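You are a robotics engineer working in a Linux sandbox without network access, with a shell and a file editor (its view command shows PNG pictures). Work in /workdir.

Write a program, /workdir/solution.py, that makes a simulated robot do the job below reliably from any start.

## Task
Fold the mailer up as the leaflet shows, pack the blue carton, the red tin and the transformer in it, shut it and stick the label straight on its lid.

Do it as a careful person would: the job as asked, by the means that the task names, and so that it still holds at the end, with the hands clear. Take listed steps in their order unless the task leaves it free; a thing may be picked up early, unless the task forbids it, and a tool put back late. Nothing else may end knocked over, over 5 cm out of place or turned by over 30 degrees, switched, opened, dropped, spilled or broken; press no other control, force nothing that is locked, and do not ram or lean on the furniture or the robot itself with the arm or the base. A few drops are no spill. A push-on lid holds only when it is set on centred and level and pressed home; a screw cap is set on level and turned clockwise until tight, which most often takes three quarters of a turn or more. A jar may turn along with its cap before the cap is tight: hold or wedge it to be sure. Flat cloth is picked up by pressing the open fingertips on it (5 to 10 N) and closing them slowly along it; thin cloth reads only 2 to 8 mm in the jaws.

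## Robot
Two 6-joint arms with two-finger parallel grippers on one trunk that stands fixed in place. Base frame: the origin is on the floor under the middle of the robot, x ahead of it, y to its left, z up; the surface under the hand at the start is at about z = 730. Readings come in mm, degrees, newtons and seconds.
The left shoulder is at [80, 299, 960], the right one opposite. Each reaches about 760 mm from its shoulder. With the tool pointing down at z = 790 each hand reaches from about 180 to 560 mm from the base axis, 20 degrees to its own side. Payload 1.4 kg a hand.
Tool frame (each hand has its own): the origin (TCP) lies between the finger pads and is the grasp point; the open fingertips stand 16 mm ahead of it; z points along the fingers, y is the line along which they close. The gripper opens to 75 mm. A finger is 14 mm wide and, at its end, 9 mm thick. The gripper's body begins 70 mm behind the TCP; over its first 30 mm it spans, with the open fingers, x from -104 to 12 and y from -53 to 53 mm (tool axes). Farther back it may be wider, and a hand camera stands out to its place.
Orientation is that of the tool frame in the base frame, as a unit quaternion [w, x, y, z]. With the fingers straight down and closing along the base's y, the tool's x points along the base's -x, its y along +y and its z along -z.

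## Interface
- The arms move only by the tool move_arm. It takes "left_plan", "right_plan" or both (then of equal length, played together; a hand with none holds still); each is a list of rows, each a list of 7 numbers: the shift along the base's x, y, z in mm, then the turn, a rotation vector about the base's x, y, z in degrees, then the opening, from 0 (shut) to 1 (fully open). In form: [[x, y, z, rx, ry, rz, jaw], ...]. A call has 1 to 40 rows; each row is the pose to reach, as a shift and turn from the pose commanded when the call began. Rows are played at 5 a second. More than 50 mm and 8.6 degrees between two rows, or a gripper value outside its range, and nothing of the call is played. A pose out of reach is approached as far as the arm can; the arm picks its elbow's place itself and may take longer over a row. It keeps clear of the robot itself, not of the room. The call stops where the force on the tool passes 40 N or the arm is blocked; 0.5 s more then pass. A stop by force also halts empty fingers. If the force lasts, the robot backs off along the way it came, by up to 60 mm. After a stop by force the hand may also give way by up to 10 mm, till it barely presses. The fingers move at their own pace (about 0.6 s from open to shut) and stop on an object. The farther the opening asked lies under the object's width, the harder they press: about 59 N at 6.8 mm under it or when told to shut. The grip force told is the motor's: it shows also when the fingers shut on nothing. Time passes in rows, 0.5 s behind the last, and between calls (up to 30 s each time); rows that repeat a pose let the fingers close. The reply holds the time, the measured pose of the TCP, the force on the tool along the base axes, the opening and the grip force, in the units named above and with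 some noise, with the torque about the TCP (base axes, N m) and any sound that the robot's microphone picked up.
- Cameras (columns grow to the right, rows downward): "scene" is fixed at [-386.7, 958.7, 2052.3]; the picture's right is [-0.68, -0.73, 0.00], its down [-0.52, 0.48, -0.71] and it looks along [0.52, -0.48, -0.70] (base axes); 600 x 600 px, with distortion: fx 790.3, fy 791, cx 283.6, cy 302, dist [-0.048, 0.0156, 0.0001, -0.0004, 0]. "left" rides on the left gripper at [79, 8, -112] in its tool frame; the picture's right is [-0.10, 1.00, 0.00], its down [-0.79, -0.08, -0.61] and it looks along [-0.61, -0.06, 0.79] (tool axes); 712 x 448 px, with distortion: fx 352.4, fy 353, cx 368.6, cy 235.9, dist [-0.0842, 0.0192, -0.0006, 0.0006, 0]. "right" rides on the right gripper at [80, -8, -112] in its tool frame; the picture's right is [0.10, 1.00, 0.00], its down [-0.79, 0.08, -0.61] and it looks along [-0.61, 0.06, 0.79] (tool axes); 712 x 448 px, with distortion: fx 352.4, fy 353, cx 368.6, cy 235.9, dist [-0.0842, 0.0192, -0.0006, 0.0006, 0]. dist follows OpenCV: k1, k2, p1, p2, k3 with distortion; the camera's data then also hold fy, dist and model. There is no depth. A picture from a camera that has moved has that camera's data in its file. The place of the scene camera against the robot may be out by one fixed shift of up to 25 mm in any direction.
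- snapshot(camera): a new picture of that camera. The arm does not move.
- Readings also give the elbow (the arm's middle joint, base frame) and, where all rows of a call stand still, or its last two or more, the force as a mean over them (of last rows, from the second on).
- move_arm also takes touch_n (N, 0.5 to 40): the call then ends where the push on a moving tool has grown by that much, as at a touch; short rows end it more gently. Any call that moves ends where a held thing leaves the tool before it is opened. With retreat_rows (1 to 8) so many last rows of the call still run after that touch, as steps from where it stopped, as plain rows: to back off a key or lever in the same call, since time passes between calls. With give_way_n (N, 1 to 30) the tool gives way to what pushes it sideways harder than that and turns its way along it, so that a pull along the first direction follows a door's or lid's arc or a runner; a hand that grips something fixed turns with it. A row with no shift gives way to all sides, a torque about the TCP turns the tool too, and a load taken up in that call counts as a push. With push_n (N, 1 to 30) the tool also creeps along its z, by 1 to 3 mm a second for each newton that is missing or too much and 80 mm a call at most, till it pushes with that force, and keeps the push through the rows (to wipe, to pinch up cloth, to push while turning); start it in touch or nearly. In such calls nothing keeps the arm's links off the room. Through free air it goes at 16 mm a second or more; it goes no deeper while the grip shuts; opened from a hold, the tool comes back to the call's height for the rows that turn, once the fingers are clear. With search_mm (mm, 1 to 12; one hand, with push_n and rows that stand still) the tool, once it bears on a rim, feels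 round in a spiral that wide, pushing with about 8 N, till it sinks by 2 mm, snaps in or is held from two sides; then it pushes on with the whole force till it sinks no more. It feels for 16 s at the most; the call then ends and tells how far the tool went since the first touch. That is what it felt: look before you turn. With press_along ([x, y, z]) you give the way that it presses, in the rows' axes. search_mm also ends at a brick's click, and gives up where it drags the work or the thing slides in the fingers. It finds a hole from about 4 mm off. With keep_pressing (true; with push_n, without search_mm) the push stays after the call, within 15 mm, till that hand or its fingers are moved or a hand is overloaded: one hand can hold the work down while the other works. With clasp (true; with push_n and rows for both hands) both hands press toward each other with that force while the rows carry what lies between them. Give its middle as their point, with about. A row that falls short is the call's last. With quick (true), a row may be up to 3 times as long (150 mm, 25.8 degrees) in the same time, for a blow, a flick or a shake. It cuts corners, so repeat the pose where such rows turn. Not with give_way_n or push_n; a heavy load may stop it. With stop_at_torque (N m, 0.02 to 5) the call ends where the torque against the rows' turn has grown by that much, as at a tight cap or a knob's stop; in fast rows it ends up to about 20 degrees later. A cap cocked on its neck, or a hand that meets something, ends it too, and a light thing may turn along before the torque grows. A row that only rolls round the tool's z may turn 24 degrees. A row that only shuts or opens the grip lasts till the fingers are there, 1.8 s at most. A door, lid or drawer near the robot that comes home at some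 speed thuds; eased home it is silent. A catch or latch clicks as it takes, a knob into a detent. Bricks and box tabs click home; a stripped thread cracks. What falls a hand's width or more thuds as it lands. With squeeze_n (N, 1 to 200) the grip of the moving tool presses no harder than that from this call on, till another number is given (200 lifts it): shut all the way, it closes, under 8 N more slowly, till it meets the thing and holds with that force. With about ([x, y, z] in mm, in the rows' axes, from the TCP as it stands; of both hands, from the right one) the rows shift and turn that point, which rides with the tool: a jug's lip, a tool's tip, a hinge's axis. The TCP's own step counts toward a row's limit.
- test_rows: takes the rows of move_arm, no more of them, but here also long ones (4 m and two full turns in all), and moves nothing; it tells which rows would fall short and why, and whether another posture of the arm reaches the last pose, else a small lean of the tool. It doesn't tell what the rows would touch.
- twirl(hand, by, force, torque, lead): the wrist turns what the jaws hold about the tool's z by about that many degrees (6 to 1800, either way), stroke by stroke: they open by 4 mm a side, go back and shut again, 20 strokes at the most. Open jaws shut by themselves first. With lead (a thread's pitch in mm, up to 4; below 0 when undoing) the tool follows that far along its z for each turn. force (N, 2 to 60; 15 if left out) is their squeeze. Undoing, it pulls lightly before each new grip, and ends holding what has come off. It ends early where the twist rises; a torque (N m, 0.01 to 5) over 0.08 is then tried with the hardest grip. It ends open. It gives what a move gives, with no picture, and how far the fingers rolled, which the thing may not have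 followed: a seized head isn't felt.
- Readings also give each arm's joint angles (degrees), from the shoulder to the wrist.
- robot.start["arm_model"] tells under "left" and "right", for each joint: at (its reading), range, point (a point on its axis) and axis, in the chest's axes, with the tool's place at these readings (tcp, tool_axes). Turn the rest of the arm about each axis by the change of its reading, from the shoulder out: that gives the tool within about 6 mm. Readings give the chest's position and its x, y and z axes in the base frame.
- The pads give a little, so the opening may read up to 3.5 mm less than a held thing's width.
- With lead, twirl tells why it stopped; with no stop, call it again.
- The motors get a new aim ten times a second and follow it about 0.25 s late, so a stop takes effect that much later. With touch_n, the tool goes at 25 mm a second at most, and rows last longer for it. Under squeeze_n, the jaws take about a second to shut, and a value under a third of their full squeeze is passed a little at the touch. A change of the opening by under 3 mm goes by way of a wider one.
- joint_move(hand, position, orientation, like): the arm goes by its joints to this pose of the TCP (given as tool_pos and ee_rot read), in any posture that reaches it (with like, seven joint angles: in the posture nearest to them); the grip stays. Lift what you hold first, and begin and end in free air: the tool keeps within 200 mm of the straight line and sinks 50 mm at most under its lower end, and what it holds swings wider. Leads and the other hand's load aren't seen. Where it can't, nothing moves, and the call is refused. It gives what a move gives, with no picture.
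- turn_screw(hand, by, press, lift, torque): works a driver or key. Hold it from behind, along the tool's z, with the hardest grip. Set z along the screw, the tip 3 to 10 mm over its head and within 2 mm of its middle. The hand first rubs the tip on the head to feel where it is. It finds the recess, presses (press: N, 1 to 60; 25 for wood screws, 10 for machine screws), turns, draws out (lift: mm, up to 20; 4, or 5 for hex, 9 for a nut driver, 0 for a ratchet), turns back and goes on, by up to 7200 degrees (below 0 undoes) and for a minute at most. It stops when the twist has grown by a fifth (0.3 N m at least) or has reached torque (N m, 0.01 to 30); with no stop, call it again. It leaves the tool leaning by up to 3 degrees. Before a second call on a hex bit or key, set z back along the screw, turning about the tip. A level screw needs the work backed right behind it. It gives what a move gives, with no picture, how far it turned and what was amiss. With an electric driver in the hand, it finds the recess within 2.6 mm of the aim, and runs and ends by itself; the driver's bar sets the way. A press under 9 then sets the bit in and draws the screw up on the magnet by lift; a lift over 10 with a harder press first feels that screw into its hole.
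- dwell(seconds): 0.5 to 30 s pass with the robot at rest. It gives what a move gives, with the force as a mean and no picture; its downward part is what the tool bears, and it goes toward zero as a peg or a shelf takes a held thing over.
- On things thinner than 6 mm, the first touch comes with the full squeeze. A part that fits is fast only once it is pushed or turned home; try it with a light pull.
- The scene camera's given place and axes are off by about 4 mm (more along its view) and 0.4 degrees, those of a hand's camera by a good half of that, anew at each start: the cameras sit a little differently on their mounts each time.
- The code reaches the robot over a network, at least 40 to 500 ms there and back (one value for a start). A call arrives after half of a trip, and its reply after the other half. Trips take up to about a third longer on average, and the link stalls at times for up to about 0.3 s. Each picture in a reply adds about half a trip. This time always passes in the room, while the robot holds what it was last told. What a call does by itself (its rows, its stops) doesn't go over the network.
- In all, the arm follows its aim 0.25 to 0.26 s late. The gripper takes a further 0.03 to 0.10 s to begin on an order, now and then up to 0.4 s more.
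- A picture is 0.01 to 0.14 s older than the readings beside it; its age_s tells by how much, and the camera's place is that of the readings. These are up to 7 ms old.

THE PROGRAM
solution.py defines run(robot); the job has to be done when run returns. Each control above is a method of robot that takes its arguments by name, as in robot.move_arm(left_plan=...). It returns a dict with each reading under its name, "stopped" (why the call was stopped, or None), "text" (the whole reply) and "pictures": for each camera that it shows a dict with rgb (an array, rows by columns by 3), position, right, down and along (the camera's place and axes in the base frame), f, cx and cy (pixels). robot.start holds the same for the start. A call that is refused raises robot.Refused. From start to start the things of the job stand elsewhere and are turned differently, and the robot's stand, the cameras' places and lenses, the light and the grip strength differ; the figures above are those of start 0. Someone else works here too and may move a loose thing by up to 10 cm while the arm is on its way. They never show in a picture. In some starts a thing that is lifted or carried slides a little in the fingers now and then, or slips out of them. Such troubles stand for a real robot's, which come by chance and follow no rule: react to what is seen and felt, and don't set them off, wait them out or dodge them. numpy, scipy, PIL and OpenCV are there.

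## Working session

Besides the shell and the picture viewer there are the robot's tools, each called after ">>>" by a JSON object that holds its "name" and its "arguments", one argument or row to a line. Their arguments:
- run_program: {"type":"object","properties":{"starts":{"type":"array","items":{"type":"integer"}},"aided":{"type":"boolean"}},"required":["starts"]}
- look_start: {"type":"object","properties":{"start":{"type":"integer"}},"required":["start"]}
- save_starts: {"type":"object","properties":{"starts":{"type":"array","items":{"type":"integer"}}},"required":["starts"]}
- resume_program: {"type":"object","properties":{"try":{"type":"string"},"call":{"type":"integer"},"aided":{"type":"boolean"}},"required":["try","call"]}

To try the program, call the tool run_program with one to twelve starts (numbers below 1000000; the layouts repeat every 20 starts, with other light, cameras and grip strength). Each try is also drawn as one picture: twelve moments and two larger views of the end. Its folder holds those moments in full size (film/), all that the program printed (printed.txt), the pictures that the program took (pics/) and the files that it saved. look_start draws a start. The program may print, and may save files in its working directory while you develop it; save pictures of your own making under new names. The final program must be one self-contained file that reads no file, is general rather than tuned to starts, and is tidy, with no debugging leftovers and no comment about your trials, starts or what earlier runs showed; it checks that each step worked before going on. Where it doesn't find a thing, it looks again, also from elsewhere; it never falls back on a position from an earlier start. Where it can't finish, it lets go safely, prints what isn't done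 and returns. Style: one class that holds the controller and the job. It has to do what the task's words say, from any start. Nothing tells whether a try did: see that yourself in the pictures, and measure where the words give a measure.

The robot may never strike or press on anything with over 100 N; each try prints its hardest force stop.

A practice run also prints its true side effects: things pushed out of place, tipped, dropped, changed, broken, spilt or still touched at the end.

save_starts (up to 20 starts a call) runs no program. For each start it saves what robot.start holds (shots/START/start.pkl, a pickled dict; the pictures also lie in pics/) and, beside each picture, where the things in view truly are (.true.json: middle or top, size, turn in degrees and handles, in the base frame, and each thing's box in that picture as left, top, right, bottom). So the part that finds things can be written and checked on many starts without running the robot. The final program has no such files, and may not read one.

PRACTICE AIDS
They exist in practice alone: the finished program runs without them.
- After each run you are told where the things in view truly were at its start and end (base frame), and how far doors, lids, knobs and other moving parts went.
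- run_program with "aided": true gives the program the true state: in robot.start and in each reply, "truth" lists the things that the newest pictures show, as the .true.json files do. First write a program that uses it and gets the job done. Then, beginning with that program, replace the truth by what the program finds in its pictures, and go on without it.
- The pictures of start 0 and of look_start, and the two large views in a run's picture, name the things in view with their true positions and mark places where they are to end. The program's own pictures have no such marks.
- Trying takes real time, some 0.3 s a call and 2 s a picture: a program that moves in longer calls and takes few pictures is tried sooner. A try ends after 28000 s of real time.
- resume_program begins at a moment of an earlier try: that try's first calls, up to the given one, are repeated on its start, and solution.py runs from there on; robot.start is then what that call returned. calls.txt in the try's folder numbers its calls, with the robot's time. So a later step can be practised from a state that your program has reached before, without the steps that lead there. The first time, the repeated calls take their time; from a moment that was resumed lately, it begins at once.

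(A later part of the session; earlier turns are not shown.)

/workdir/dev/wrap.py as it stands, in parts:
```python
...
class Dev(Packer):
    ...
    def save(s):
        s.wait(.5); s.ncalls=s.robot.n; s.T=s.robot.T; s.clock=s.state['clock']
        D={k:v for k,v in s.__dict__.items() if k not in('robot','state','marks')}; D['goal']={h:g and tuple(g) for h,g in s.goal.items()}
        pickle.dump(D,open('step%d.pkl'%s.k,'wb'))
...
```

```bash
cd /workdir && python3 - <<'E'
from PIL import Image
import glob
fs=sorted(glob.glob('runs/114_start64/film/*'))
print(fs)
ims=[Image.open(f'runs/114_start64/pics/{n}.png').convert('RGB') for n in ('133_left','135_left','136_right','138_right')]
W=Image.new('RGB',(1424,896))
for i,im in enumerate(ims): W.paste(im,((i%2)*712,(i//2)*448))
W.save('pics/m.png')
E
```

```text
['runs/114_start64/film/00_0s.png', 'runs/114_start64/film/01_13s.png', 'runs/114_start64/film/02_30s.png', 'runs/114_start64/film/03_43s.png', 'runs/114_start64/film/04_61s.png', 'runs/114_start64/film/05_84s.png', 'runs/114_start64/film/06_105s.png', 'runs/114_start64/film/07_129s.png', 'runs/114_start64/film/08_145s.png', 'runs/114_start64/film/09_170s.png', 'runs/114_start64/film/10_206s.png', 'runs/114_start64/film/11_221s.png']
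```

View /workdir/pics/m.png

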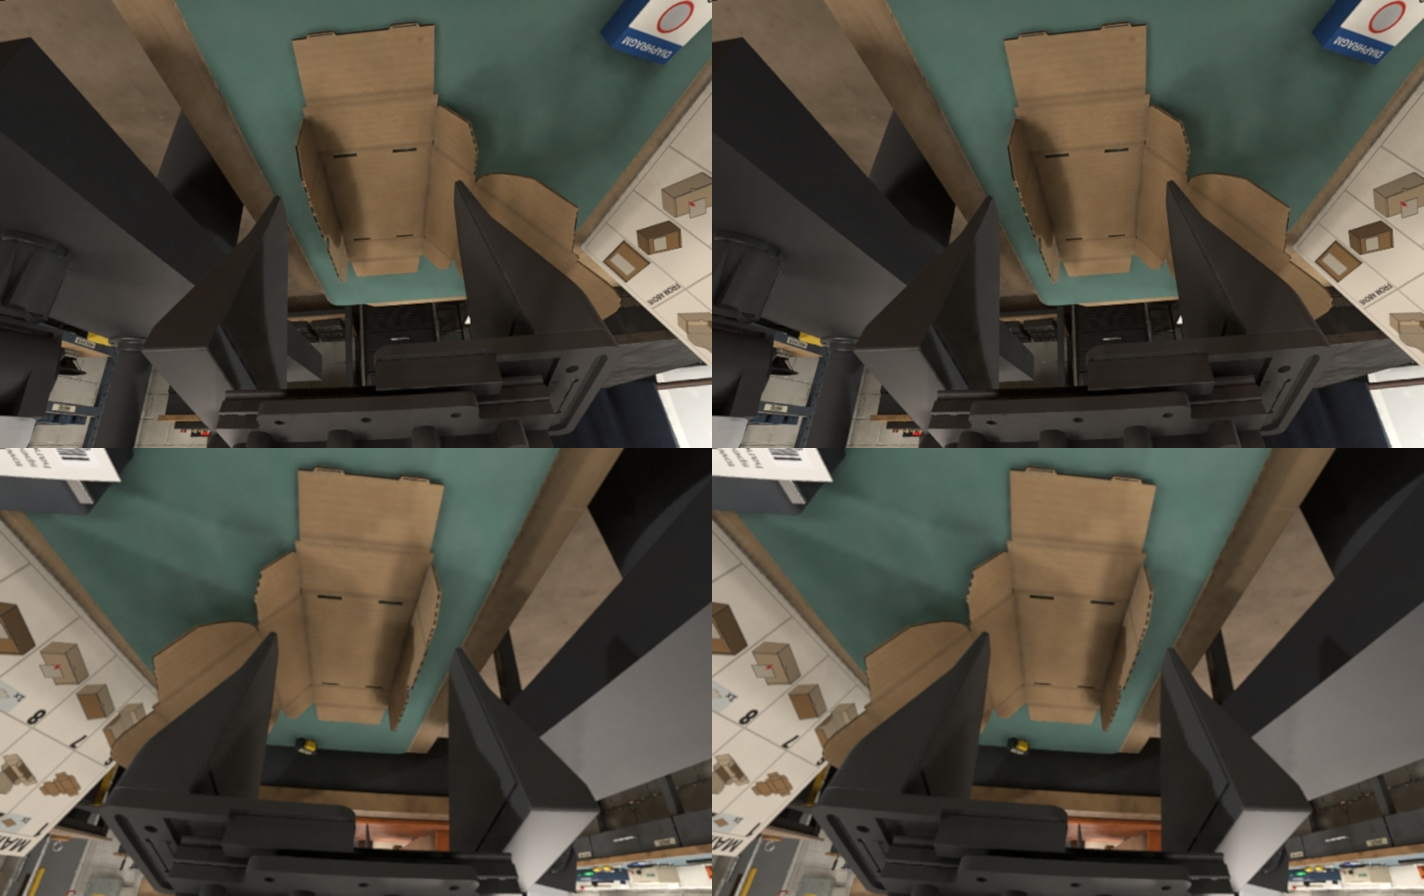

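```bash
cd /workdir && for r in runs/113_start* runs/110_start*; do echo -n "$r "; grep -E "raise_back:(9|11|13)" $r/log.txt | grep -oE " B=[0-9.]+" | tr '\n' ' '; echo; done; grep -v "move_arm$\|dwell$\|snapshot$" runs/114_start66/calls.txt runs/114_start72/calls.txt | head; cat runs/114_start66/printed.txt; ls runs/114_start66; head -5 runs/114_start66/calls.txt
```

```text
runs/113_start54  B=118  B=132  B=69.8 
runs/113_start55  B=119  B=134  B=72.4 
runs/113_start63  B=119  B=133  B=71 
runs/113_start65  B=118  B=126  B=64.5 
runs/113_start67  B=120  B=134  B=73.2 
runs/113_start69  B=119  B=134  B=72 
runs/113_start71  B=119  B=133  B=72.4 
runs/113_start74  B=119  B=134  B=71.1 
runs/113_start76  B=119  B=134  B=76.3 
runs/113_start77  B=118  B=120  B=62.7 
runs/113_start79  B=119  B=130  B=71.6 
runs/113_start88  B=119  B=134  B=73.2 
runs/110_start52  B=119  B=133  B=69.3 
runs/110_start53  B=120  B=134  B=72.2 
runs/110_start54  B=120  B=134  B=71.8 
runs/110_start55  B=119  B=134  B=73.2 
runs/110_start56  B=120  B=134  B=71.8 
runs/110_start57  B=117  B=125  B=67.2 
runs/110_start58  B=118  B=130  B=71 
runs/110_start59  B=119  B=128  B=68.8 
runs/110_start60  B=120  B=131  B=67.3 
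runs/110_start61  B=118  B=133  B=72.4 
runs/110_start62  B=119  B=134  B=71.1 
runs/110_start68  B=120  B=134  B=71.8 
runs/114_start66/calls.txt:345 658.3 s joint_move
runs/114_start66/calls.txt:346 659.2 s joint_move
runs/114_start72/calls.txt:315 618.9 s joint_move
runs/114_start72/calls.txt:316 619.7 s joint_move
The mailer is folded, packed, shut and labelled.
calls.txt
film
film.png
pics
printed.txt
solution.py
1 2.4 s move_arm
2 5.2 s move_arm
3 5.4 s snapshot
4 6.6 s dwell
5 6.7 s snapshot
```

```bash
cd /workdir && cat src/b_core.py
```

```text
class Packer:
    """The controller of both arms and the job."""

    class Failed(Exception):
        """A step of the job could not be done."""

    def __init__(self, robot):
        self.robot = robot
        self.state = robot.start
        self.chest = np.array(robot.start["chest position"], float)
        self.model = {h: self.read_model(robot.start["arm_model"][h]) for h in HANDS}
        self.error = {h: np.zeros(21) for h in HANDS}
        self.command = {h: self.read_pose(h) for h in HANDS}
        self.jaw = dict.fromkeys(HANDS, WIDE)
        self.goal = dict.fromkeys(HANDS)
        self.drifted = False
        self.clicked = False
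        self.balance = {h: self.white_balance(robot.start["pictures"][h]["rgb"]) for h in HANDS} | {"scene": np.ones(3)}
        self.goods = {}
        self.marks = self.outline_marks()
        self.box = np.zeros(3)
        self.home = np.zeros(3)
        self.bench = 374.0
        self.folds = dict.fromkeys(PANELS, 0.0)

    # ---- geometry

    @staticmethod
    def sin(angle):
        return np.sin(np.radians(angle))

    @staticmethod
    def cos(angle):
        return np.cos(np.radians(angle))

    @staticmethod
    def unit(v):
        v = np.asarray(v, float)
        return v / (np.linalg.norm(v, axis=-1, keepdims=True) + 1e-12)

    @staticmethod
    def about(axis, radians):
        x, y, z = axis
        k = np.array([[0, -z, y], [z, 0, -x], [-y, x, 0]])
        return np.eye(3) + np.sin(radians) * k + (1 - np.cos(radians)) * k @ k

    def turn(self, x=0.0, y=0.0, z=0.0):
        return self.about(self.unit([x, y, z]), np.radians(np.linalg.norm([x, y, z])))

    @staticmethod
    def turn_between(a, b):
        """The rotation vector that takes orientation a to b."""
        return Rotation.from_matrix(b @ a.T).as_rotvec(degrees=True)

    def tilt(self, pitch, lean, yaw):
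        """The tool pointing down, turned by yaw, then its rear end leant toward +y and pitched toward +x."""
        return self.turn(y=pitch) @ self.turn(x=-lean) @ self.turn(z=yaw) @ DOWN

    def blend(self, start, end, share):
        return self.turn(*(np.clip(share, 0, 1) * self.turn_between(start, end))) @ start

    # ---- the mailer's shape

    def frames(self, folds):
        """Each panel's turn and shift in the mailer's frame."""
        frames = {"floor": (np.eye(3), np.zeros(3))}
        for name, panel in PANELS.items():
            if panel.parent:
                rot, shift = frames[panel.parent]
                fold = self.about(panel.axis, np.radians(folds.get(name, 0)))
                pivot = np.array([*panel.pivot, CARD / 2])
                frames[name] = rot @ fold, rot @ (pivot - fold @ pivot) + shift
        return frames

    def on(self, panel, folds, point, lying="floor"):
        """Where a point of the flat blank is at these folds, with one panel lying on the board."""
        frames = self.frames(folds)
        (rot, shift), (base, origin) = frames[panel], frames[lying]
        return (rot @ point + shift - origin) @ base

    def normal(self, panel, folds):
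        """The direction in which a panel folds on."""
        return self.frames(folds)[panel][0][:, 2]

    def placed(self, points, box=None):
        """Points of the mailer's frame in the room."""
        x, y, yaw = self.box if box is None else box
        return np.asarray(points, float) @ self.turn(z=yaw).T + [x, y, BOARD_Z]

    def local(self, points):
        """Points of the room in the mailer's frame."""
        return (points - self.placed([0, 0, 0])) @ self.turn(z=self.box[2])

    # ---- the arms' kinematics

    def read_model(self, model):
        return dict(
            at=np.radians(model["at"])[JOINTS], range=np.radians(model["range"])[JOINTS],
            point=np.array(model["point"])[JOINTS] + self.chest,
            axis=self.unit(np.array(model["axis"])[JOINTS]), tcp=np.array(model["tcp"]) + self.chest,
            axes=Rotation.from_matrix(np.array(model["tool_axes"]).T).as_matrix())

    def read_pose(self, hand):
        w, x, y, z = self.state[hand + "_ee_rot"]
        return np.array(self.state[hand + "_tool_pos"], float), Rotation.from_quat([x, y, z, w]).as_matrix()

    def chain(self, hand, q):
        """The tool's pose and each joint's point and axis at these angles."""
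        model = self.model[hand]
        rot, shift, points, axes = np.eye(3), np.zeros(3), [], []
        for point, axis, angle in zip(model["point"], model["axis"], q - model["at"]):
            point, axis = rot @ point + shift, rot @ axis
            step = self.about(axis, angle)
            rot, shift = step @ rot, step @ (shift - point) + point
            points.append(point)
            axes.append(axis)
        return rot @ model["tcp"] + shift, rot @ model["axes"], np.array(points), np.array(axes)

    def limits(self, hand, margin):
        return self.model[hand]["range"] + np.radians([margin, -margin])

    def solve(self, hand, pos, rot, q, offset=0.0, margin=0.0):
        """Joint angles for a pose, searched from q, and what is left of the error."""
        limits = self.limits(hand, margin)
        for _ in range(60):
            p, r, points, axes = self.chain(hand, q + offset)
            miss = np.r_[pos - p, np.radians(self.turn_between(r, rot)) * 200]
            if np.linalg.norm(miss) < 0.03:
                break
            jac = np.vstack([np.cross(axes, p - points).T, 200 * axes.T])
            free = ~(((q <= limits[:, 0]) & (jac.T @ miss < 0)) | ((q >= limits[:, 1]) & (jac.T @ miss > 0)))
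            jac = jac * free
            step = np.linalg.solve(jac.T @ jac + 25 * np.eye(6), jac.T @ miss)
            q = np.clip(q + step * 0.3 / max(0.3, np.abs(step).max()), limits[:, 0], limits[:, 1])
        return q, np.linalg.norm(miss)

    def joints(self, hand):
        q = np.radians(self.state[hand + "_joint angles"])[JOINTS]
        return self.solve(hand, *self.read_pose(hand), q)[0]

    def true_pose(self, hand, q, error=None):
        """Where the tool really is at these joint readings.

        The error holds the joints' offsets, the shift and lean of the arm's base, the shift and turn
        of the camera on its mount, and the shift of the fingertips."""
        error = self.error[hand] if error is None else error
        pos, rot = self.chain(hand, q + np.radians(error[:6]))[:2]
        base, lean = self.model[hand]["point"][0], self.turn(*error[9:12])
        return lean @ (pos + rot @ error[18:21] - base) + base + error[6:9], lean @ rot

    def true_joints(self, hand, pos, rot, q):
        """The joint readings at which the tool really has this pose, and the miss."""
        error = self.error[hand]
        base, lean = self.model[hand]["point"][0], self.turn(*error[9:12])
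        pos = lean.T @ (pos - rot @ error[18:21] - base - error[6:9]) + base
        return self.solve(hand, pos, lean.T @ rot, q, np.radians(error[:6]), margin=1.5)

    def pose(self, hand):
        return self.true_pose(hand, self.joints(hand))

    def aim(self, hand):
        """The true pose that the hand is now commanded to."""
        return self.true_pose(hand, self.solve(hand, *self.command[hand], self.joints(hand))[0])

    def fingertip(self, hand, on_tool=(0, 0, TIP)):
        """Where a point of the tool is, in the mailer's frame."""
        pos, rot = self.pose(hand)
        return self.local(pos + rot @ on_tool)

    def posture(self, hand, pos, rot):
        """The joint readings for a pose and how far they stay from their ends; below zero where it is out of reach."""
        q, miss = self.true_joints(hand, pos, rot, self.model[hand]["at"])
        limits = self.model[hand]["range"]
        return q, np.degrees(np.r_[q - limits[:, 0], limits[:, 1] - q, q[2] - np.radians(21)]).min() if miss < 0.5 else -5 - miss

    def width(self, hand):
        return self.state[hand + "_width"]

    # ---- motion

    def at(self, point, rot, jaw=0.0, on_tool=(0, 0, TIP), push=(0, 0, 0)):
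        """The waypoint that puts a point of the tool at a point of the mailer's frame, pushing as told."""
        yaw = self.turn(z=self.box[2])
        return Waypoint(self.placed(point) - yaw @ rot @ on_tool, yaw @ rot, jaw, yaw @ push)

    @staticmethod
    def moved(waypoint, shift=(0, 0, 0), back=0.0):
        """The waypoint shifted in the room and drawn back along the fingers."""
        return waypoint._replace(pos=waypoint.pos + shift - back * waypoint.rot[:, 2])

    def go(self, hand, path, **options):
        self.move({hand: path}, **options)

    def both(self, path_of, **options):
        self.move({hand: path_of(hand) for hand in HANDS}, **options)

    def move(self, paths, step=35.0, hold=0, **options):
        """Takes one hand or both through lists of waypoints, and then holds still for some rows."""
        last = {h: self.goal[h] or Waypoint(*self.aim(h), self.jaw[h]) for h in paths}
        joints = {h: self.joints(h) for h in paths}
        rows = []
        for k in range(max(map(len, paths.values()))):
            goal = {h: Waypoint(*path[min(k, len(path) - 1)]) for h, path in paths.items()}
            swings = {h: self.swing(h, last[h], goal[h], joints[h]) for h in paths}
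            count = int(np.ceil(max(max(
                np.linalg.norm(goal[h].pos - last[h].pos) / step, swings[h][0] / 7,
                np.linalg.norm(goal[h].push - last[h].push) / 4, 0.5) for h in paths)))
            for share in np.arange(1, count + 1) / count:
                row = {}
                for h in paths:
                    pos = last[h].pos + share * (goal[h].pos - last[h].pos)
                    push = last[h].push + share * (goal[h].push - last[h].push)
                    joints[h], miss = self.true_joints(h, pos, swings[h][1](share), joints[h])
                    if miss > 40:
                        raise self.Failed(f"the {h} hand cannot reach {np.round(pos)}")
                    row[h] = Waypoint(*self.chain(h, self.braced(h, joints[h], push))[:2], goal[h].jaw)
                rows.append(row)
            last = goal
        self.goal.update(last)
        self.play(rows + rows[-1:] * hold, **options)

    def swing(self, hand, start, goal, q):
        """How far the tool turns between two waypoints, and its orientation on the way.

        A wide turn follows the joints, so that the wrist takes the way round that it can."""
        turn = np.linalg.norm(self.turn_between(start.rot, goal.rot))
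        if turn < 60:
            return turn, lambda share: self.blend(start.rot, goal.rot, share)
        end = self.posture(hand, goal.pos, goal.rot)[0]

        def between(share):
            return self.true_pose(hand, q + share * (end - q))[1] if share < 1 else goal.rot

        return 10 * max(np.linalg.norm(self.turn_between(between(k / 10), between((k + 1) / 10)))
                        for k in range(10)), between

    def braced(self, hand, q, push):
        """The joint command under which the soft joints stay at q while the fingertips push."""
        pos, rot, points, axes = self.chain(hand, q)
        q = q + np.cross(axes, pos + TIP * rot[:, 2] - points) @ push / 1000 / STIFFNESS
        return np.clip(q, *self.limits(hand, 1.0).T)

    def spaced(self, rows):
        """The rows, with more between them where a step would be longer than the robot takes."""
        last, spaced = {h: Waypoint(*self.command[h], 0) for h in HANDS}, []
        for row in rows:
            count = int(max(max(np.linalg.norm(w.pos - last[h].pos) / 48,
                                np.linalg.norm(self.turn_between(last[h].rot, w.rot)) / 8.4) for h, w in row.items())) + 1
            spaced += [{h: Waypoint(last[h].pos + share * (w.pos - last[h].pos), self.blend(last[h].rot, w.rot, share), w.jaw)
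                        for h, w in row.items()} for share in np.arange(1, count + 1) / count]
            last.update(row)
        return spaced

    def play(self, rows, **options):
        """Plays rows of commanded poses, and goes on where card leaving the jaws, a slight shortfall or one jolt cuts a call."""
        cuts = 0
        while rows:
            rows = self.spaced(rows)
            part = rows[:40]
            self.state = self.robot.move_arm(**options, **{
                h + "_plan": [[float(v) for v in (*(row[h].pos - self.command[h][0]),
                                                  *self.turn_between(self.command[h][1], row[h].rot), row[h].jaw / WIDE)]
                              for row in part] for h in part[0]})
            text, stopped = self.state["text"], self.state["stopped"]
            self.clicked |= "click" in text
            short = re.search(r"short by ([\d.]+) mm", text)
            if not stopped and not short:
                for h, last in part[-1].items():
                    self.command[h], self.jaw[h] = last[:2], last.jaw
                rows = rows[40:]
                continue
            named = re.search(r"row (\d+)", text)
            cut = min(int(named[1]), len(part)) - 1 if named else len(part) - 1
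            for h, last in part[cut].items():
                self.command[h], self.jaw[h] = last[:2], last.jaw
            reset = [h for h in HANDS if stopped or f"{h} hand out of reach" in text]
            rows = [{**{h: Waypoint(*self.command[h], self.jaw[h]) for h in reset}, **row} for row in rows[cut:]]
            self.command.update({h: self.read_pose(h) for h in reset})
            harmless = "left the tool" in stopped if stopped else float(short[1]) < 15
            self.drifted, cuts = True, cuts + (1 if harmless else 5)
            if cuts > 8 or not (harmless or stopped):
                self.goal = dict.fromkeys(HANDS)
                raise self.Failed(stopped or "a pose was out of reach")
            rows = rows[1:] if short else rows

    def wait(self, seconds):
        self.state = self.robot.dwell(seconds=seconds)
        self.clicked |= "click" in self.state["text"]

    def resync(self):
        """After a stop, tells the robot anew which poses its free hands are commanded to."""
        for hand in HANDS * self.drifted:
            pos, rot = self.command[hand]
            try:
                self.state = self.robot.joint_move(
                    hand=hand, position=pos.tolist(), orientation=np.roll(Rotation.from_matrix(rot).as_quat(), 1).tolist(),
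                    like=self.state[hand + "_joint angles"])
            except self.robot.Refused:
                return
        self.drifted = False

    def settle(self, hand, goal, tolerance=0.6, tries=3):
        """Goes to a waypoint in free air, takes out what the soft joints leave of the way, and tells how much."""
        self.go(hand, [goal], hold=1)
        for _ in range(tries):
            now, aim = self.pose(hand), self.aim(hand)
            if np.linalg.norm(goal.pos - now[0]) < tolerance:
                break
            self.go(hand, [(aim[0] + 0.8 * (goal.pos - now[0]), aim[1], goal.jaw)], hold=1)
        return self.aim(hand)[0] - goal.pos

    def here(self, hand, jaw=None):
        return Waypoint(*self.pose(hand), self.jaw[hand] if jaw is None else jaw)

    def parked(self, hand):
        return Waypoint(np.array([270.0, SIDE[hand] * 330 + 30, 1000.0]), DOWN, self.jaw[hand])

    def via(self, hand, rot, jaw=0.0):
        """The way to a new orientation: a wide turn is made upright and well beside the mailer."""
        def upright(r):
            return self.about(self.unit(np.cross(r[:, 2], [0, 0, -1])), np.arccos(np.clip(-r[2, 2], -1, 1))) @ r

        now, then = upright(self.aim(hand)[1]), upright(rot)
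        if np.linalg.norm(self.turn_between(now, then)) < 50:
            return []
        beside = self.placed([0, SIDE[hand] * 245, 165])
        return [Waypoint(beside, now, jaw), Waypoint(beside, then, jaw)]

    def reach(self, hand, path, **options):
        self.go(hand, self.via(hand, path[0].rot, path[0].jaw) + path, **options)

    # ---- keeping clear

    def obstacles(self, but=None, margin=5.0):
        """The furniture, the mailer's panels and the goods as boxes: orientations, middles and half sizes.

        The lid gets a margin, since a push so high up tips the mailer over."""
        boxes = [(self.turn(z=self.home[2]), self.placed(np.add(low, high) / 2, self.home), np.subtract(high, low) / 2)
                 for low, high in FURNITURE]
        edge = [self.home[0], self.home[1] + self.bench, BOARD_Z]
        boxes += [(np.eye(3), np.mean(ends, 0), np.ptp(ends, 0) / 2) for ends in (SHELF, *np.add(BENCH, edge))]
        for name, (rot, shift) in self.frames(self.folds).items():
            low, high = np.min(PANELS[name].outline, 0), np.max(PANELS[name].outline, 0)
            half = np.r_[(high - low) / 2, 0 if name == "floor" else CARD] + margin * ("lid" in (name, PANELS[name].parent))
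            boxes.append((self.turn(z=self.box[2]) @ rot, self.placed(rot @ [*(low + high) / 2, CARD / 2] + shift), half))
        boxes += [(self.attitude(pose), pose[:3], GOODS[name].half_size) for name, pose in self.goods.items() if name != but]
        return [np.array(column) for column in zip(*boxes)]

    @staticmethod
    def gap(spheres, boxes):
        rots, middles, halves = boxes
        out = np.abs(np.einsum("sbi,bij->sbj", spheres[:, None, :3] - middles, rots)) - halves
        return np.min(np.linalg.norm(np.maximum(out, 0), axis=2) + np.minimum(out.max(2), 0) - spheres[:, 3:])

    def room(self, hand, waypoint, boxes, load=0.0):
        """The least of the hand's distance to the boxes and of what its joints have left."""
        pos, rot, jaw = waypoint[:3]
        own = np.vstack([*((FINGER + [0, jaw / 2, 0, 0]) * [1, side, 1, 1] for side in (1, -1)), HAND, [*GRIP, load]])
        room = self.gap(np.c_[own[:, :3] @ rot.T + pos, own[:, 3]], boxes)
        if room < -8:
            return room
        q, slack = self.posture(hand, pos, rot)
        tcp, axes, points, _ = self.chain(hand, q + np.radians(self.error[hand][:6]))
        motor = pos + rot @ WRIST + np.outer([1.2, 2], points[4] - tcp - axes @ WRIST)
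        return min(room, self.gap(np.c_[motor, [36, 36]], boxes), slack + 1)

    @staticmethod
    def best(choices, room_of, enough=4.0):
        """The first choice with enough room, or else the roomiest."""
        tried = []
        for choice in choices:
            tried.append((room_of(choice), choice))
            if tried[-1][0] >= enough:
                break
        return max(tried, key=lambda pair: pair[0])

    def travel(self, hand, goal, holding=None, **options):
        """Goes to a waypoint by the clearest of a few ways: straight, round the mailer's side, or over the top."""
        start, boxes = Waypoint(*self.aim(hand), goal.jaw), self.obstacles(holding, margin=12)

        def aside(waypoint):
            x, y, z = self.local(waypoint.pos)
            return waypoint._replace(pos=self.placed([x, SIDE[hand] * max(SIDE[hand] * y, 250), max(z, 120)]))

        def above(waypoint, z):
            return self.moved(waypoint, [0, 0, max(0, BOARD_Z + z - waypoint.pos[2])])

        def room_of(way):
            rooms = []
            for a, b in zip([start] + way, way + [goal]):
                turn, between = self.swing(hand, a, b, self.posture(hand, a.pos, a.rot)[0])
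                count = int(max(np.linalg.norm(b.pos - a.pos) / 15, turn / 6)) + 1
                rooms += [self.room(hand, (a.pos + k / count * (b.pos - a.pos), between(k / count), goal.jaw), boxes, 34)
                          for k in range(1, count + 1)]
            return -np.linalg.norm(np.minimum(np.subtract(rooms[:-1], 4), 0), ord=4)

        middle = Waypoint((start.pos + goal.pos) / 2, self.blend(start.rot, goal.rot, 0.5), goal.jaw)
        ways = [[], [aside(middle)], [aside(start)], [aside(goal)], [aside(start), aside(goal)],
                [aside(start)._replace(rot=goal.rot), aside(goal)], [aside(start), aside(goal)._replace(rot=start.rot)],
                *([above(start, z), above(goal, z)] for z in (170, 220, 280))]
        way = self.best(ways, room_of, enough=-2)[1]
        self.go(hand, [corner for corner in way for _ in range(3)] + [goal], **options)
```

```bash
cd /workdir && cat src/e_pack.py
```

```text
    # ---- the goods

    def fit_good(self, name, views, near, least=0.3):
        """A good's pose from views of it near a place, or from a pose that is about right; None where they disagree.

        It is taken to lie flat unless it reaches over the board's edge or does not look flat."""
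        good = GOODS[name]
        x, y = near[:2] - self.home[:2]
        inside = np.all(np.abs(self.local(near[:3])[:2]) < (57, 84))
        z = BOARD_Z + good.half_size[2] + CARD * inside - np.interp(x, [290, 325], [0, 11])
        yaws = range(0, 360, 30) if len(good.parts) > 1 and len(near) == 3 else [0]
        spread, yaw = ((8, 8, 3, 12, 5, 5), 0) if len(near) == 3 else ((4, 4, 3, 5, 5, 5), near[3])
        for loose in (0, 1)[int(x > 275 or y > 360):]:
            start = near if loose and len(near) > 3 else np.r_[near[:2], z, yaw, 0, 0]
            pose, quality = self.fit_thing(views, good.parts, start, np.multiply(spread, (1, 1, loose, 1, loose, loose)), yaws)
            if quality > least:
                return pose
        return None

    def find_good(self, name):
        """Looks for a good where it was last seen, then all over the left side of the board and in the mailer."""
        colour, z = GOODS[name].parts[0].colour, BOARD_Z + 14
        places = [self.goods.pop(name)[:3]] if name in self.goods else []
        places += [self.placed([x, y, 14], self.home) for x, y in ((170, 260), (270, 160), (30, 290), (280, 340), (-60, 170))]
        for place in places + [self.placed([0, 0, 14])] + places:
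            for _ in range(3):
                view = self.peek("left", place, (260, 300, 340))
                aimed, place = place, self.spot(view, colour, z, place, 260)
                if place is None or np.linalg.norm(place - aimed) < 35:
                    break
            pose = None if place is None else self.fit_good(name, [view], place)
            if pose is not None:
                self.goods[name] = pose
                return
        raise self.Failed(f"the {name} was not found")

    def grasps(self, name):
        """The ways to grip a good, the plainest first. Skewed or rolled jaws straighten it as they close."""
        good, pose, found = GOODS[name], self.goods[name], []
        square = len(good.parts) > 1
        for turn, skew, roll, pitch in product(range(0, 360, 90 if square else 15), (0, 10, -10, 20, -20)[:5 if square else 1],
                                               (0, 9, -9), range(good.pitches[0] % 6 + 6, 76, 6)):
            heading, width = (pose[3] + turn + skew + 180) % 360 - 180, 2 * good.half_size[turn % 180 == 0]
            if abs(heading) < 125:
                awkward = abs(heading) / 10 + abs(pitch - np.clip(pitch, *good.pitches)) + 1.5 * abs(skew) + 3 * abs(roll)
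                found.append((awkward, Grasp(self.turn(z=turn + skew) @ self.turn(x=roll), pitch, width,
                                             min(WIDE, width + 17 + abs(skew) / 2), 1 + abs(roll) / 4)))
        return [grasp for _, grasp in sorted(found, key=lambda pair: pair[0])]

    def over(self, name, grasp, up):
        """The open hand at some height on its way down to a good; far to the left it comes in under the bench."""
        pose = self.goods[name]
        frame = self.attitude(pose) @ grasp.turn
        rot, away = frame @ self.tilt(-grasp.pitch, 0, 0), np.interp(up, [20, 55], [0, 0.6]) * max(0, pose[1] - self.home[1] - 285)
        return Waypoint(pose[:3] + frame @ [-GOODS[name].offset, 0, grasp.height] - rot @ GRIP + [0, -away, up], rot, grasp.jaw)

    def pick(self, name, blocked, confirmed):
        """Grips a good and lifts it; returns the tool's pitch on it and where it sits in the hand, or None.

        A last look from close by has to show it in its place, unless that place is confirmed already.
        The tool's orientation is added to the blocked ones where it meets something on the way down."""
        def over(up, jaw=None):
            return self.over(name, grasp, up)._replace(jaw=grasp.jaw if jaw is None else jaw)

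        def room_of(choice):
            if any(np.linalg.norm(self.turn_between(rot, self.over(name, choice, 0).rot)) < 20 for rot in blocked):
                return -99
            return min(self.room("left", self.over(name, choice, up), boxes) for up in (0, 20, 45, 80))

        boxes = self.obstacles(but=name)
        room, grasp = self.best(self.grasps(name), room_of)
        self.check(room > -6, f"the {name} lies out of the hand's reach")
        try:
            self.travel("left", over(80))
            lag = self.settle("left", over(40), tolerance=1.5, tries=2)
            pose = self.fit_good(name, [self.look("left")], self.goods[name])
            if pose is not None and np.linalg.norm(pose[:3] - self.goods[name][:3]) < 12:
                self.goods[name] = pose
            elif not confirmed:
                self.go("left", [over(80)])
                return None
            self.go("left", [self.moved(over(up), lag) for up in (35, 20, 0)], step=8, hold=1)
            self.check(self.pose("left")[0][2] - over(0).pos[2] < 11, "the hand stopped short")
        except self.Failed:
            blocked.append(over(0).rot)
            self.go("left", [self.moved(self.here("left"), [0, -10, 25]), over(80)])
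            self.resync()
            return None
        self.go("left", [self.moved(over(0, 0), lag)], hold=5, squeeze_n=30)
        pos, rot = self.pose("left")
        if abs(self.width("left") + 1 - grasp.width) > 5:
            self.go("left", [self.moved(over(0), lag)] * 2 + [over(up) for up in (20, 45, 80)], squeeze_n=200)
            return None
        self.go("left", [over(up, 0) for up in (20, 45, 80)], step=20)
        return grasp.pitch, (self.goods[name][:3] - pos) @ rot * [1, 0, 1]

    def stow(self, name, pitch, held):
        """Sets a good down in its place in the mailer, or beside it for a new grip where this one does not suit.

        Tells whether it was then seen in its place."""
        good, width = GOODS[name], self.width("left")
        (x, y), tool, lean, rest = good.slot, np.clip(pitch, *good.pitches), -good.slot[1] / 5, CARD
        if abs(pitch - tool) > 13:
            others = [self.local(pose[:3])[:2] for other, pose in self.goods.items() if other != name]
            x, y = max(((20, 225), (120, 240), (20, 300)), key=lambda spot: min(110, *np.linalg.norm(np.subtract(others, spot), axis=1)))
            tool, lean, rest = np.clip(pitch, 15, 47), 0, 0
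        rest += good.half_size[2] + 0.5 + 0.6 * good.half_size[0] * (abs(self.sin(pitch - tool)) + abs(self.sin(lean)))

        def put(ahead, z, jaw=0.0):
            return self.at([x + ahead, y, z], self.turn(x=-lean) @ self.tilt(-tool, 0, 0), jaw, held)

        self.travel("left", put(-26, 130), holding=name, hold=2)
        if self.width("left") < width - 6 or width < 20:
            return False
        lag = self.settle("left", put(-6, 80), tolerance=1.5, tries=2)
        self.go("left", [self.moved(put(*place), lag) for place in ((-6, 45), (-5, rest + 6))], step=15)
        self.go("left", [self.moved(put(0, rest), lag)], step=3, hold=1)
        self.go("left", [self.moved(put(*place, width + 6), lag) for place in [(0, rest)] * 3 + [(-3, 35), (-4, 90), (-26, 130)]],
                squeeze_n=200)
        self.goods[name] = np.r_[self.placed([x, y, rest]), self.box[2], 0, 0]
        self.travel("left", self.lookout("left"))
        views = self.locate(("lid",))
        pose = self.fit_good(name, [views[int(y > 0)]], self.goods[name][:3], least=0.18) if (x, y) == good.slot else None
        if pose is not None:
            self.goods[name] = pose
        return pose is not None

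    def stowed(self, name):
        """Whether a good lies flat in its place, clear of where the lid's flap and wings go."""
        good, pose = GOODS[name], self.goods[name]
        corners = self.local(np.vstack([part.corners for part in good.parts]) @ self.attitude(pose).T + pose[:3])
        return (np.abs(self.local(pose[:3])[:2] - good.slot).max() < 16 and corners[:, 0].min() > -51
                and np.abs(corners[:, 1]).max() < 76 and corners[:, 2].max() < 34)

    def pack(self, name):
        blocked, confirmed = [], False
        for _ in range(7):
            if not self.stowed(name):
                place, grip = self.goods[name][:3], self.pick(name, blocked, confirmed)
                if not (grip and self.stow(name, *grip)):
                    self.find_good(name)
                confirmed = np.linalg.norm(self.goods[name][:3] - place) < 6
        self.check(self.stowed(name), f"the {name} could not be packed")

    def pack_goods(self):
        self.reach("right", [self.lookout("right")])
        middle = self.placed([170, 260, 14], self.home)
        view = self.peek("left", middle, (340,))
        self.see_bench(view)
        spots = {name: self.spot(view, good.parts[0].colour, middle[2], middle, 260) for name, good in GOODS.items()}
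        self.goods = {name: np.r_[spot, 0, 0, 0] for name, spot in spots.items() if spot is not None}
        for name in reversed(GOODS):
            self.find_good(name)
        for name in GOODS:
            self.pack(name)
        self.travel("left", self.lookout("left"))

    # ---- the label

    def see_label(self, place, yaw):
        """The pose of the label where it lies level around a place, or None."""
        view = self.peek("right", place, (220, 260))
        place = self.spot(view, "white", place[2], place, 110)
        if place is None:
            return None
        pose, quality = self.fit_thing([view], LABEL, np.r_[place, yaw, 0, 0], (4, 4, 0, 4, 0, 0))
        return pose if quality > 0.5 else None

    def take_label(self):
        """Pinches the end of the label that overhangs its feeder, and peels it off."""
        def grip(ahead, up, jaw=0.0):
            turn = self.turn(z=pose[3])
            rot = turn @ self.tilt(-60, 0, 90)
            return Waypoint(pose[:3] + turn @ [ahead - 45, 0, up] - TIP * rot[:, 2], rot, jaw)

        poses = (self.see_label(self.placed([x, y, 75], self.home), self.home[2])
                 for x, y in ((170, -275), (120, -220), (200, -320), (170, -275)))
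        pose = next((pose for pose in poses if pose is not None), None)
        self.check(pose is not None, "the label was not found on its feeder")
        self.go("right", [grip(-50, 100, 30), grip(-35, 45, 30), grip(-25, 12, 30)])
        lag = self.settle("right", grip(11, 0, 30))
        self.go("right", [self.moved(grip(11, 0, jaw), lag) for jaw in (15, 0)], hold=4)
        self.go("right", [grip(9, 10), grip(4, 25), grip(-5, 50), grip(-20, 80)], step=8)

    def label_in_hand(self):
        """Shows the label to the left camera; returns its turn in the jaws and the place of its held end there, or None."""
        rot, tip = self.tilt(-50, 0, 90), self.placed([-20, LABEL_AT[1], 150])
        self.go("right", [Waypoint(tip + [0, 0, 20] - TIP * rot[:, 2], rot, 0), Waypoint(tip - TIP * rot[:, 2], rot, 0)])
        self.go("left", [self.gaze(tip + [75, -12, -24], self.tilt(-6, 12, -90), 280)._replace(jaw=0)], hold=1)
        pos, rot = self.pose("right")
        start = np.r_[pos + TIP * rot[:, 2] + self.turn(y=46) @ [34, 0, 0], 0, 0, 46]
        pose, quality = self.fit_thing([self.look("left")], LABEL, start, (3, 4, 0, 5, 0, 3))
        self.go("left", [self.lookout("left")._replace(jaw=0)])
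        return (pose[3], (pose[:3] - 34 * self.attitude(pose)[:, 0] - pos) @ rot * [1, 0, 1]) if quality > 0.4 else None

    def lay_label(self, skew, held):
        """Sets the label's far end on the lid, bends the rest down after it, and pins it while the sticky finger lets go."""
        def grip(x, z, jaw=0.0):
            return self.at([x, LABEL_AT[1], z], self.tilt(-50, 0, 90) @ self.turn(y=skew), jaw, held)

        along, path = (np.arange(50) + 0.5) / 50, []
        for slope, loose in ((46, 79), (36, 79), (26, 79), (16, 79), (8, 79), (0, 79), (0, 50), (0, 35)):
            bend = slope + (40 - slope) * along ** 2
            path.append((LABEL_AT[0] - 34 + loose * (1 - self.cos(bend).mean()), 61.5 + loose * self.sin(bend).mean()))
        lag = self.settle("right", grip(path[0][0], path[0][1] + 6))
        x, z = path[-1]
        self.go("right", [self.moved(grip(*p), lag) for p in path], step=5, hold=1)
        self.hold_down("left", (LABEL_AT[0] + 22, LABEL_AT[1]), self.tilt(5, 28, -90), 75, force=8, level=60)
        self.go("right", [self.moved(grip(x, z + 2, 7.5), lag), self.moved(grip(x, z + 5, 15), lag)], hold=2)
        self.go("right", [grip(x - 8, z + 5, 15), grip(x - 20, z + 8, 15), grip(x - 22, z + 25, 15)], step=5)
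        self.go("left", [self.moved(self.here("left"), [0, 0, z]) for z in (0, 15)] + [self.lookout("left")._replace(jaw=0)])
        self.go("right", [grip(-40, 140, 15), self.lookout("right")])

    def label_on_lid(self, views):
        """Whether the views show the label straight in its place."""
        pose, quality = self.fit_thing(views, LABEL, np.r_[self.placed([*LABEL_AT, 60]), self.box[2], 0, 0], (4, 4, 0, 4, 0, 0))
        return quality > 0.5 and abs(pose[3] - self.box[2]) < 5 and np.linalg.norm(self.local(pose[:3])[:2] - LABEL_AT) < 12

    def press_label(self):
        """Dabs the label down all over with both fingertips, from its middle line outward."""
        def tip(x, jaw, z, force=0.0):
            return self.at([LABEL_AT[0] + x, LABEL_AT[1], z], self.tilt(-3, 0, 0), jaw, (4, 0, TIP), (0, 0, -force))

        self.go("right", [self.parked("right")])
        self.reach("left", [tip(0, 0, 115), tip(37, 0, 75)])
        for jaw, way in ((0, -1), (26, 1), (52, -1)):
            self.go("left", [tip(x, jaw, z, force) for x in way * np.linspace(-37, 37, 6)
                             for z, force in ((69, 0), (64, 0), (60, 4), (59.5, 6), (59.5, 6), (69, 0), (69, 0))])
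        self.go("left", [tip(-20, 52, 130)])

    def stick_label(self):
        for _ in range(3):
            self.take_label()
            grip = self.label_in_hand()
            if grip:
                break
        self.check(grip, "the label did not come off its feeder")
        for _ in range(3):
            if grip:
                self.lay_label(*grip)
                grip = not self.label_on_lid(self.locate()) and self.label_in_hand()
        self.press_label()
        views = self.see_lid()
        self.check(self.folds["lid"] > 90, "the lid came open again")
        self.check(self.label_on_lid(views), "the label does not lie straight in its place")

    # ---- the job

    def steps(self):
        return [("finding the mailer", self.calibrate), ("the front wall", self.raise_front), ("the back wall", self.raise_back),
                ("the right ears", self.fold_right_ears), ("the right wall", self.fold_right_side),
                ("the left wall", self.fold_left_side), ("packing the goods", self.pack_goods),
                ("the lid's wings", self.fold_wings), ("the tuck flap", self.crease_flap),
                ("shutting the lid", self.shut_lid), ("the label", self.stick_label)]

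    def withdraw(self):
        """Lets go and takes both hands up and away."""
        for hand in HANDS:
            for path in ([self.here(hand, max(30, self.width(hand)))] * 3,
                         [self.moved(self.here(hand, max(30, self.width(hand))), [0, 0, 60], back=50)], [self.parked(hand)]):
                try:
                    self.go(hand, path, squeeze_n=200)
                except (self.Failed, self.robot.Refused):
                    pass

    def work(self):
        steps = self.steps()
        for k, (name, step) in enumerate(steps):
            try:
                step()
            except Exception as reason:
                print(f"Stopped: {reason}. Not done: {', '.join(name for name, _ in steps[k:])}.")
                self.withdraw()
                return
        self.both(lambda hand: [self.parked(hand)])
        print("The mailer is folded, packed, shut and labelled.")


def run(robot):
    Packer(robot).work()
```

```bash
cd /workdir && grep -n "resync" src/*.py; sed -n 322,352p runs/114_start66/calls.txt | tr '\n' ';'; echo; sed -n 290,322p runs/114_start72/calls.txt | tr '\n' ';'; ls runs/114_start66/film runs/114_start72/film | tr '\n' ' '
```

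```text
src/b_core.py:291:    def resync(self):
src/c_vision.py:184:            self.resync()
src/e_pack.py:87:            self.resync()
322 617.4 s dwell;323 617.5 s snapshot;324 617.8 s snapshot;325 619.0 s dwell;326 619.1 s snapshot;327 626.3 s move_arm;328 627.6 s move_arm;329 628.6 s move_arm;330 628.8 s snapshot;331 630.0 s dwell;332 630.1 s snapshot;333 633.0 s move_arm;334 635.7 s move_arm;335 637.5 s move_arm;336 643.2 s move_arm;337 644.5 s move_arm;338 645.6 s move_arm;339 647.2 s move_arm;340 648.7 s move_arm;341 649.6 s move_arm;342 651.7 s move_arm;343 656.4 s move_arm;344 657.5 s move_arm;345 658.3 s joint_move;346 659.2 s joint_move;347 659.3 s snapshot;348 660.5 s dwell;349 660.6 s snapshot;350 660.9 s snapshot;351 662.1 s dwell;352 662.2 s snapshot;
290 577.7 s move_arm;291 577.9 s snapshot;292 579.1 s dwell;293 579.3 s snapshot;294 579.5 s snapshot;295 580.7 s dwell;296 580.9 s snapshot;297 589.0 s move_arm;298 590.2 s move_arm;299 590.4 s snapshot;300 591.6 s dwell;301 591.7 s snapshot;302 594.7 s move_arm;303 597.4 s move_arm;304 599.2 s move_arm;305 602.5 s move_arm;306 603.8 s move_arm;307 604.8 s move_arm;308 605.9 s move_arm;309 607.6 s move_arm;310 609.0 s move_arm;311 610.0 s move_arm;312 612.2 s move_arm;313 617.0 s move_arm;314 618.1 s move_arm;315 618.9 s joint_move;316 619.7 s joint_move;317 619.9 s snapshot;318 621.1 s dwell;319 621.2 s snapshot;320 621.5 s snapshot;321 622.7 s dwell;322 622.8 s snapshot;runs/114_start66/film: 00_0s.png 01_35s.png 02_72s.png 03_116s.png 04_166s.png 05_234s.png 06_293s.png 07_410s.png 08_574s.png 09_708s.png 10_835s.png 11_959s.png  runs/114_start72/film: 00_0s.png 01_35s.png 02_61s.png 03_98s.png 04_149s.png 05_193s.png 06_278s.png 07_344s.png 08_499s.png 09_690s.png 10_792s.png 11_918s.png 
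```

```bash
cd /workdir && grep -c joint_move runs/114_start*/calls.txt; ls runs/114_start66/pics/*.png | sed 's/.*\///' | sed -n '100,175p' | tr '\n' ' '; echo; ls runs/114_start72/pics/*.png | sed 's/.*\///' | sed -n '95,150p' | tr '\n' ' '; grep -h "force" runs/11[03]_start*/log.txt | cut -c1-200 | head
```

```text
runs/114_start108/calls.txt:0
runs/114_start64/calls.txt:0
runs/114_start66/calls.txt:2
runs/114_start70/calls.txt:0
runs/114_start72/calls.txt:2
runs/114_start73/calls.txt:0
runs/114_start75/calls.txt:0
runs/114_start78/calls.txt:0
runs/114_start91/calls.txt:0
runs/114_start95/calls.txt:6
runs/114_start96/calls.txt:0
runs/114_start99/calls.txt:0
352_left.png 354_left.png 368_left.png 370_left.png 371_right.png 373_right.png 377_left.png 379_left.png 395_left.png 397_left.png 398_right.png 400_right.png 405_left.png 408_left.png 421_left.png 423_left.png 424_right.png 426_right.png 434_left.png 436_left.png 437_right.png 439_right.png 446_left.png 448_left.png 449_right.png 451_right.png 461_left.png 463_left.png 464_right.png 466_right.png 488_left.png 490_left.png 491_right.png 493_right.png 495_right.png 497_right.png 505_left.png 507_left.png 521_left.png 523_left.png 524_right.png 526_right.png 538_left.png 540_left.png 541_right.png 543_right.png 
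346_left.png 362_left.png 365_left.png 366_right.png 368_right.png 372_left.png 374_left.png 388_left.png 390_left.png 391_right.png 393_right.png 400_left.png 402_left.png 403_right.png 405_right.png 413_left.png 415_left.png 416_right.png 418_right.png 428_left.png 430_left.png 431_right.png 433_right.png 451_left.png 453_left.png 454_right.png 456_right.png 458_right.png 460_right.png 470_left.png 472_left.png 486_left.png 488_left.png 489_right.png 491_right.png 503_left.png 505_left.png 506_right.png 508_right.png    ! #386 stopped in row 5 (left hand): the force on the tool passed its limit at 50 N (the readings are from after the stop)
   ! #387 stopped in row 3 (left hand): the force on the tool passed its limit at 46 N (the readings are from after the stop)
FAILED Failed('stopped in row 3 (left hand): the force on the tool passed its limit at 46 N (the readings are from after the stop); the commanded pose is now the measured one') play:370 < move:307 < m
   ! #458 stopped in row 5 (left hand): the force on the tool passed its limit at 46 N (the readings are from after the stop)
   ! #459 stopped in row 3 (left hand): the force on the tool passed its limit at 51 N (the readings are from after the stop)
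FAILED Failed('stopped in row 3 (left hand): the force on the tool passed its limit at 51 N (the readings are from after the stop); the commanded pose is now the measured one') play:370 < move:307 < m
   ! #134 stopped in row 3 (left hand): the force on the tool passed its limit at 40 N (the readings are from after the stop)
   ! #220 stopped in row 4 (left hand): the force on the tool passed its limit at 40 N (the readings are from after the stop)
```

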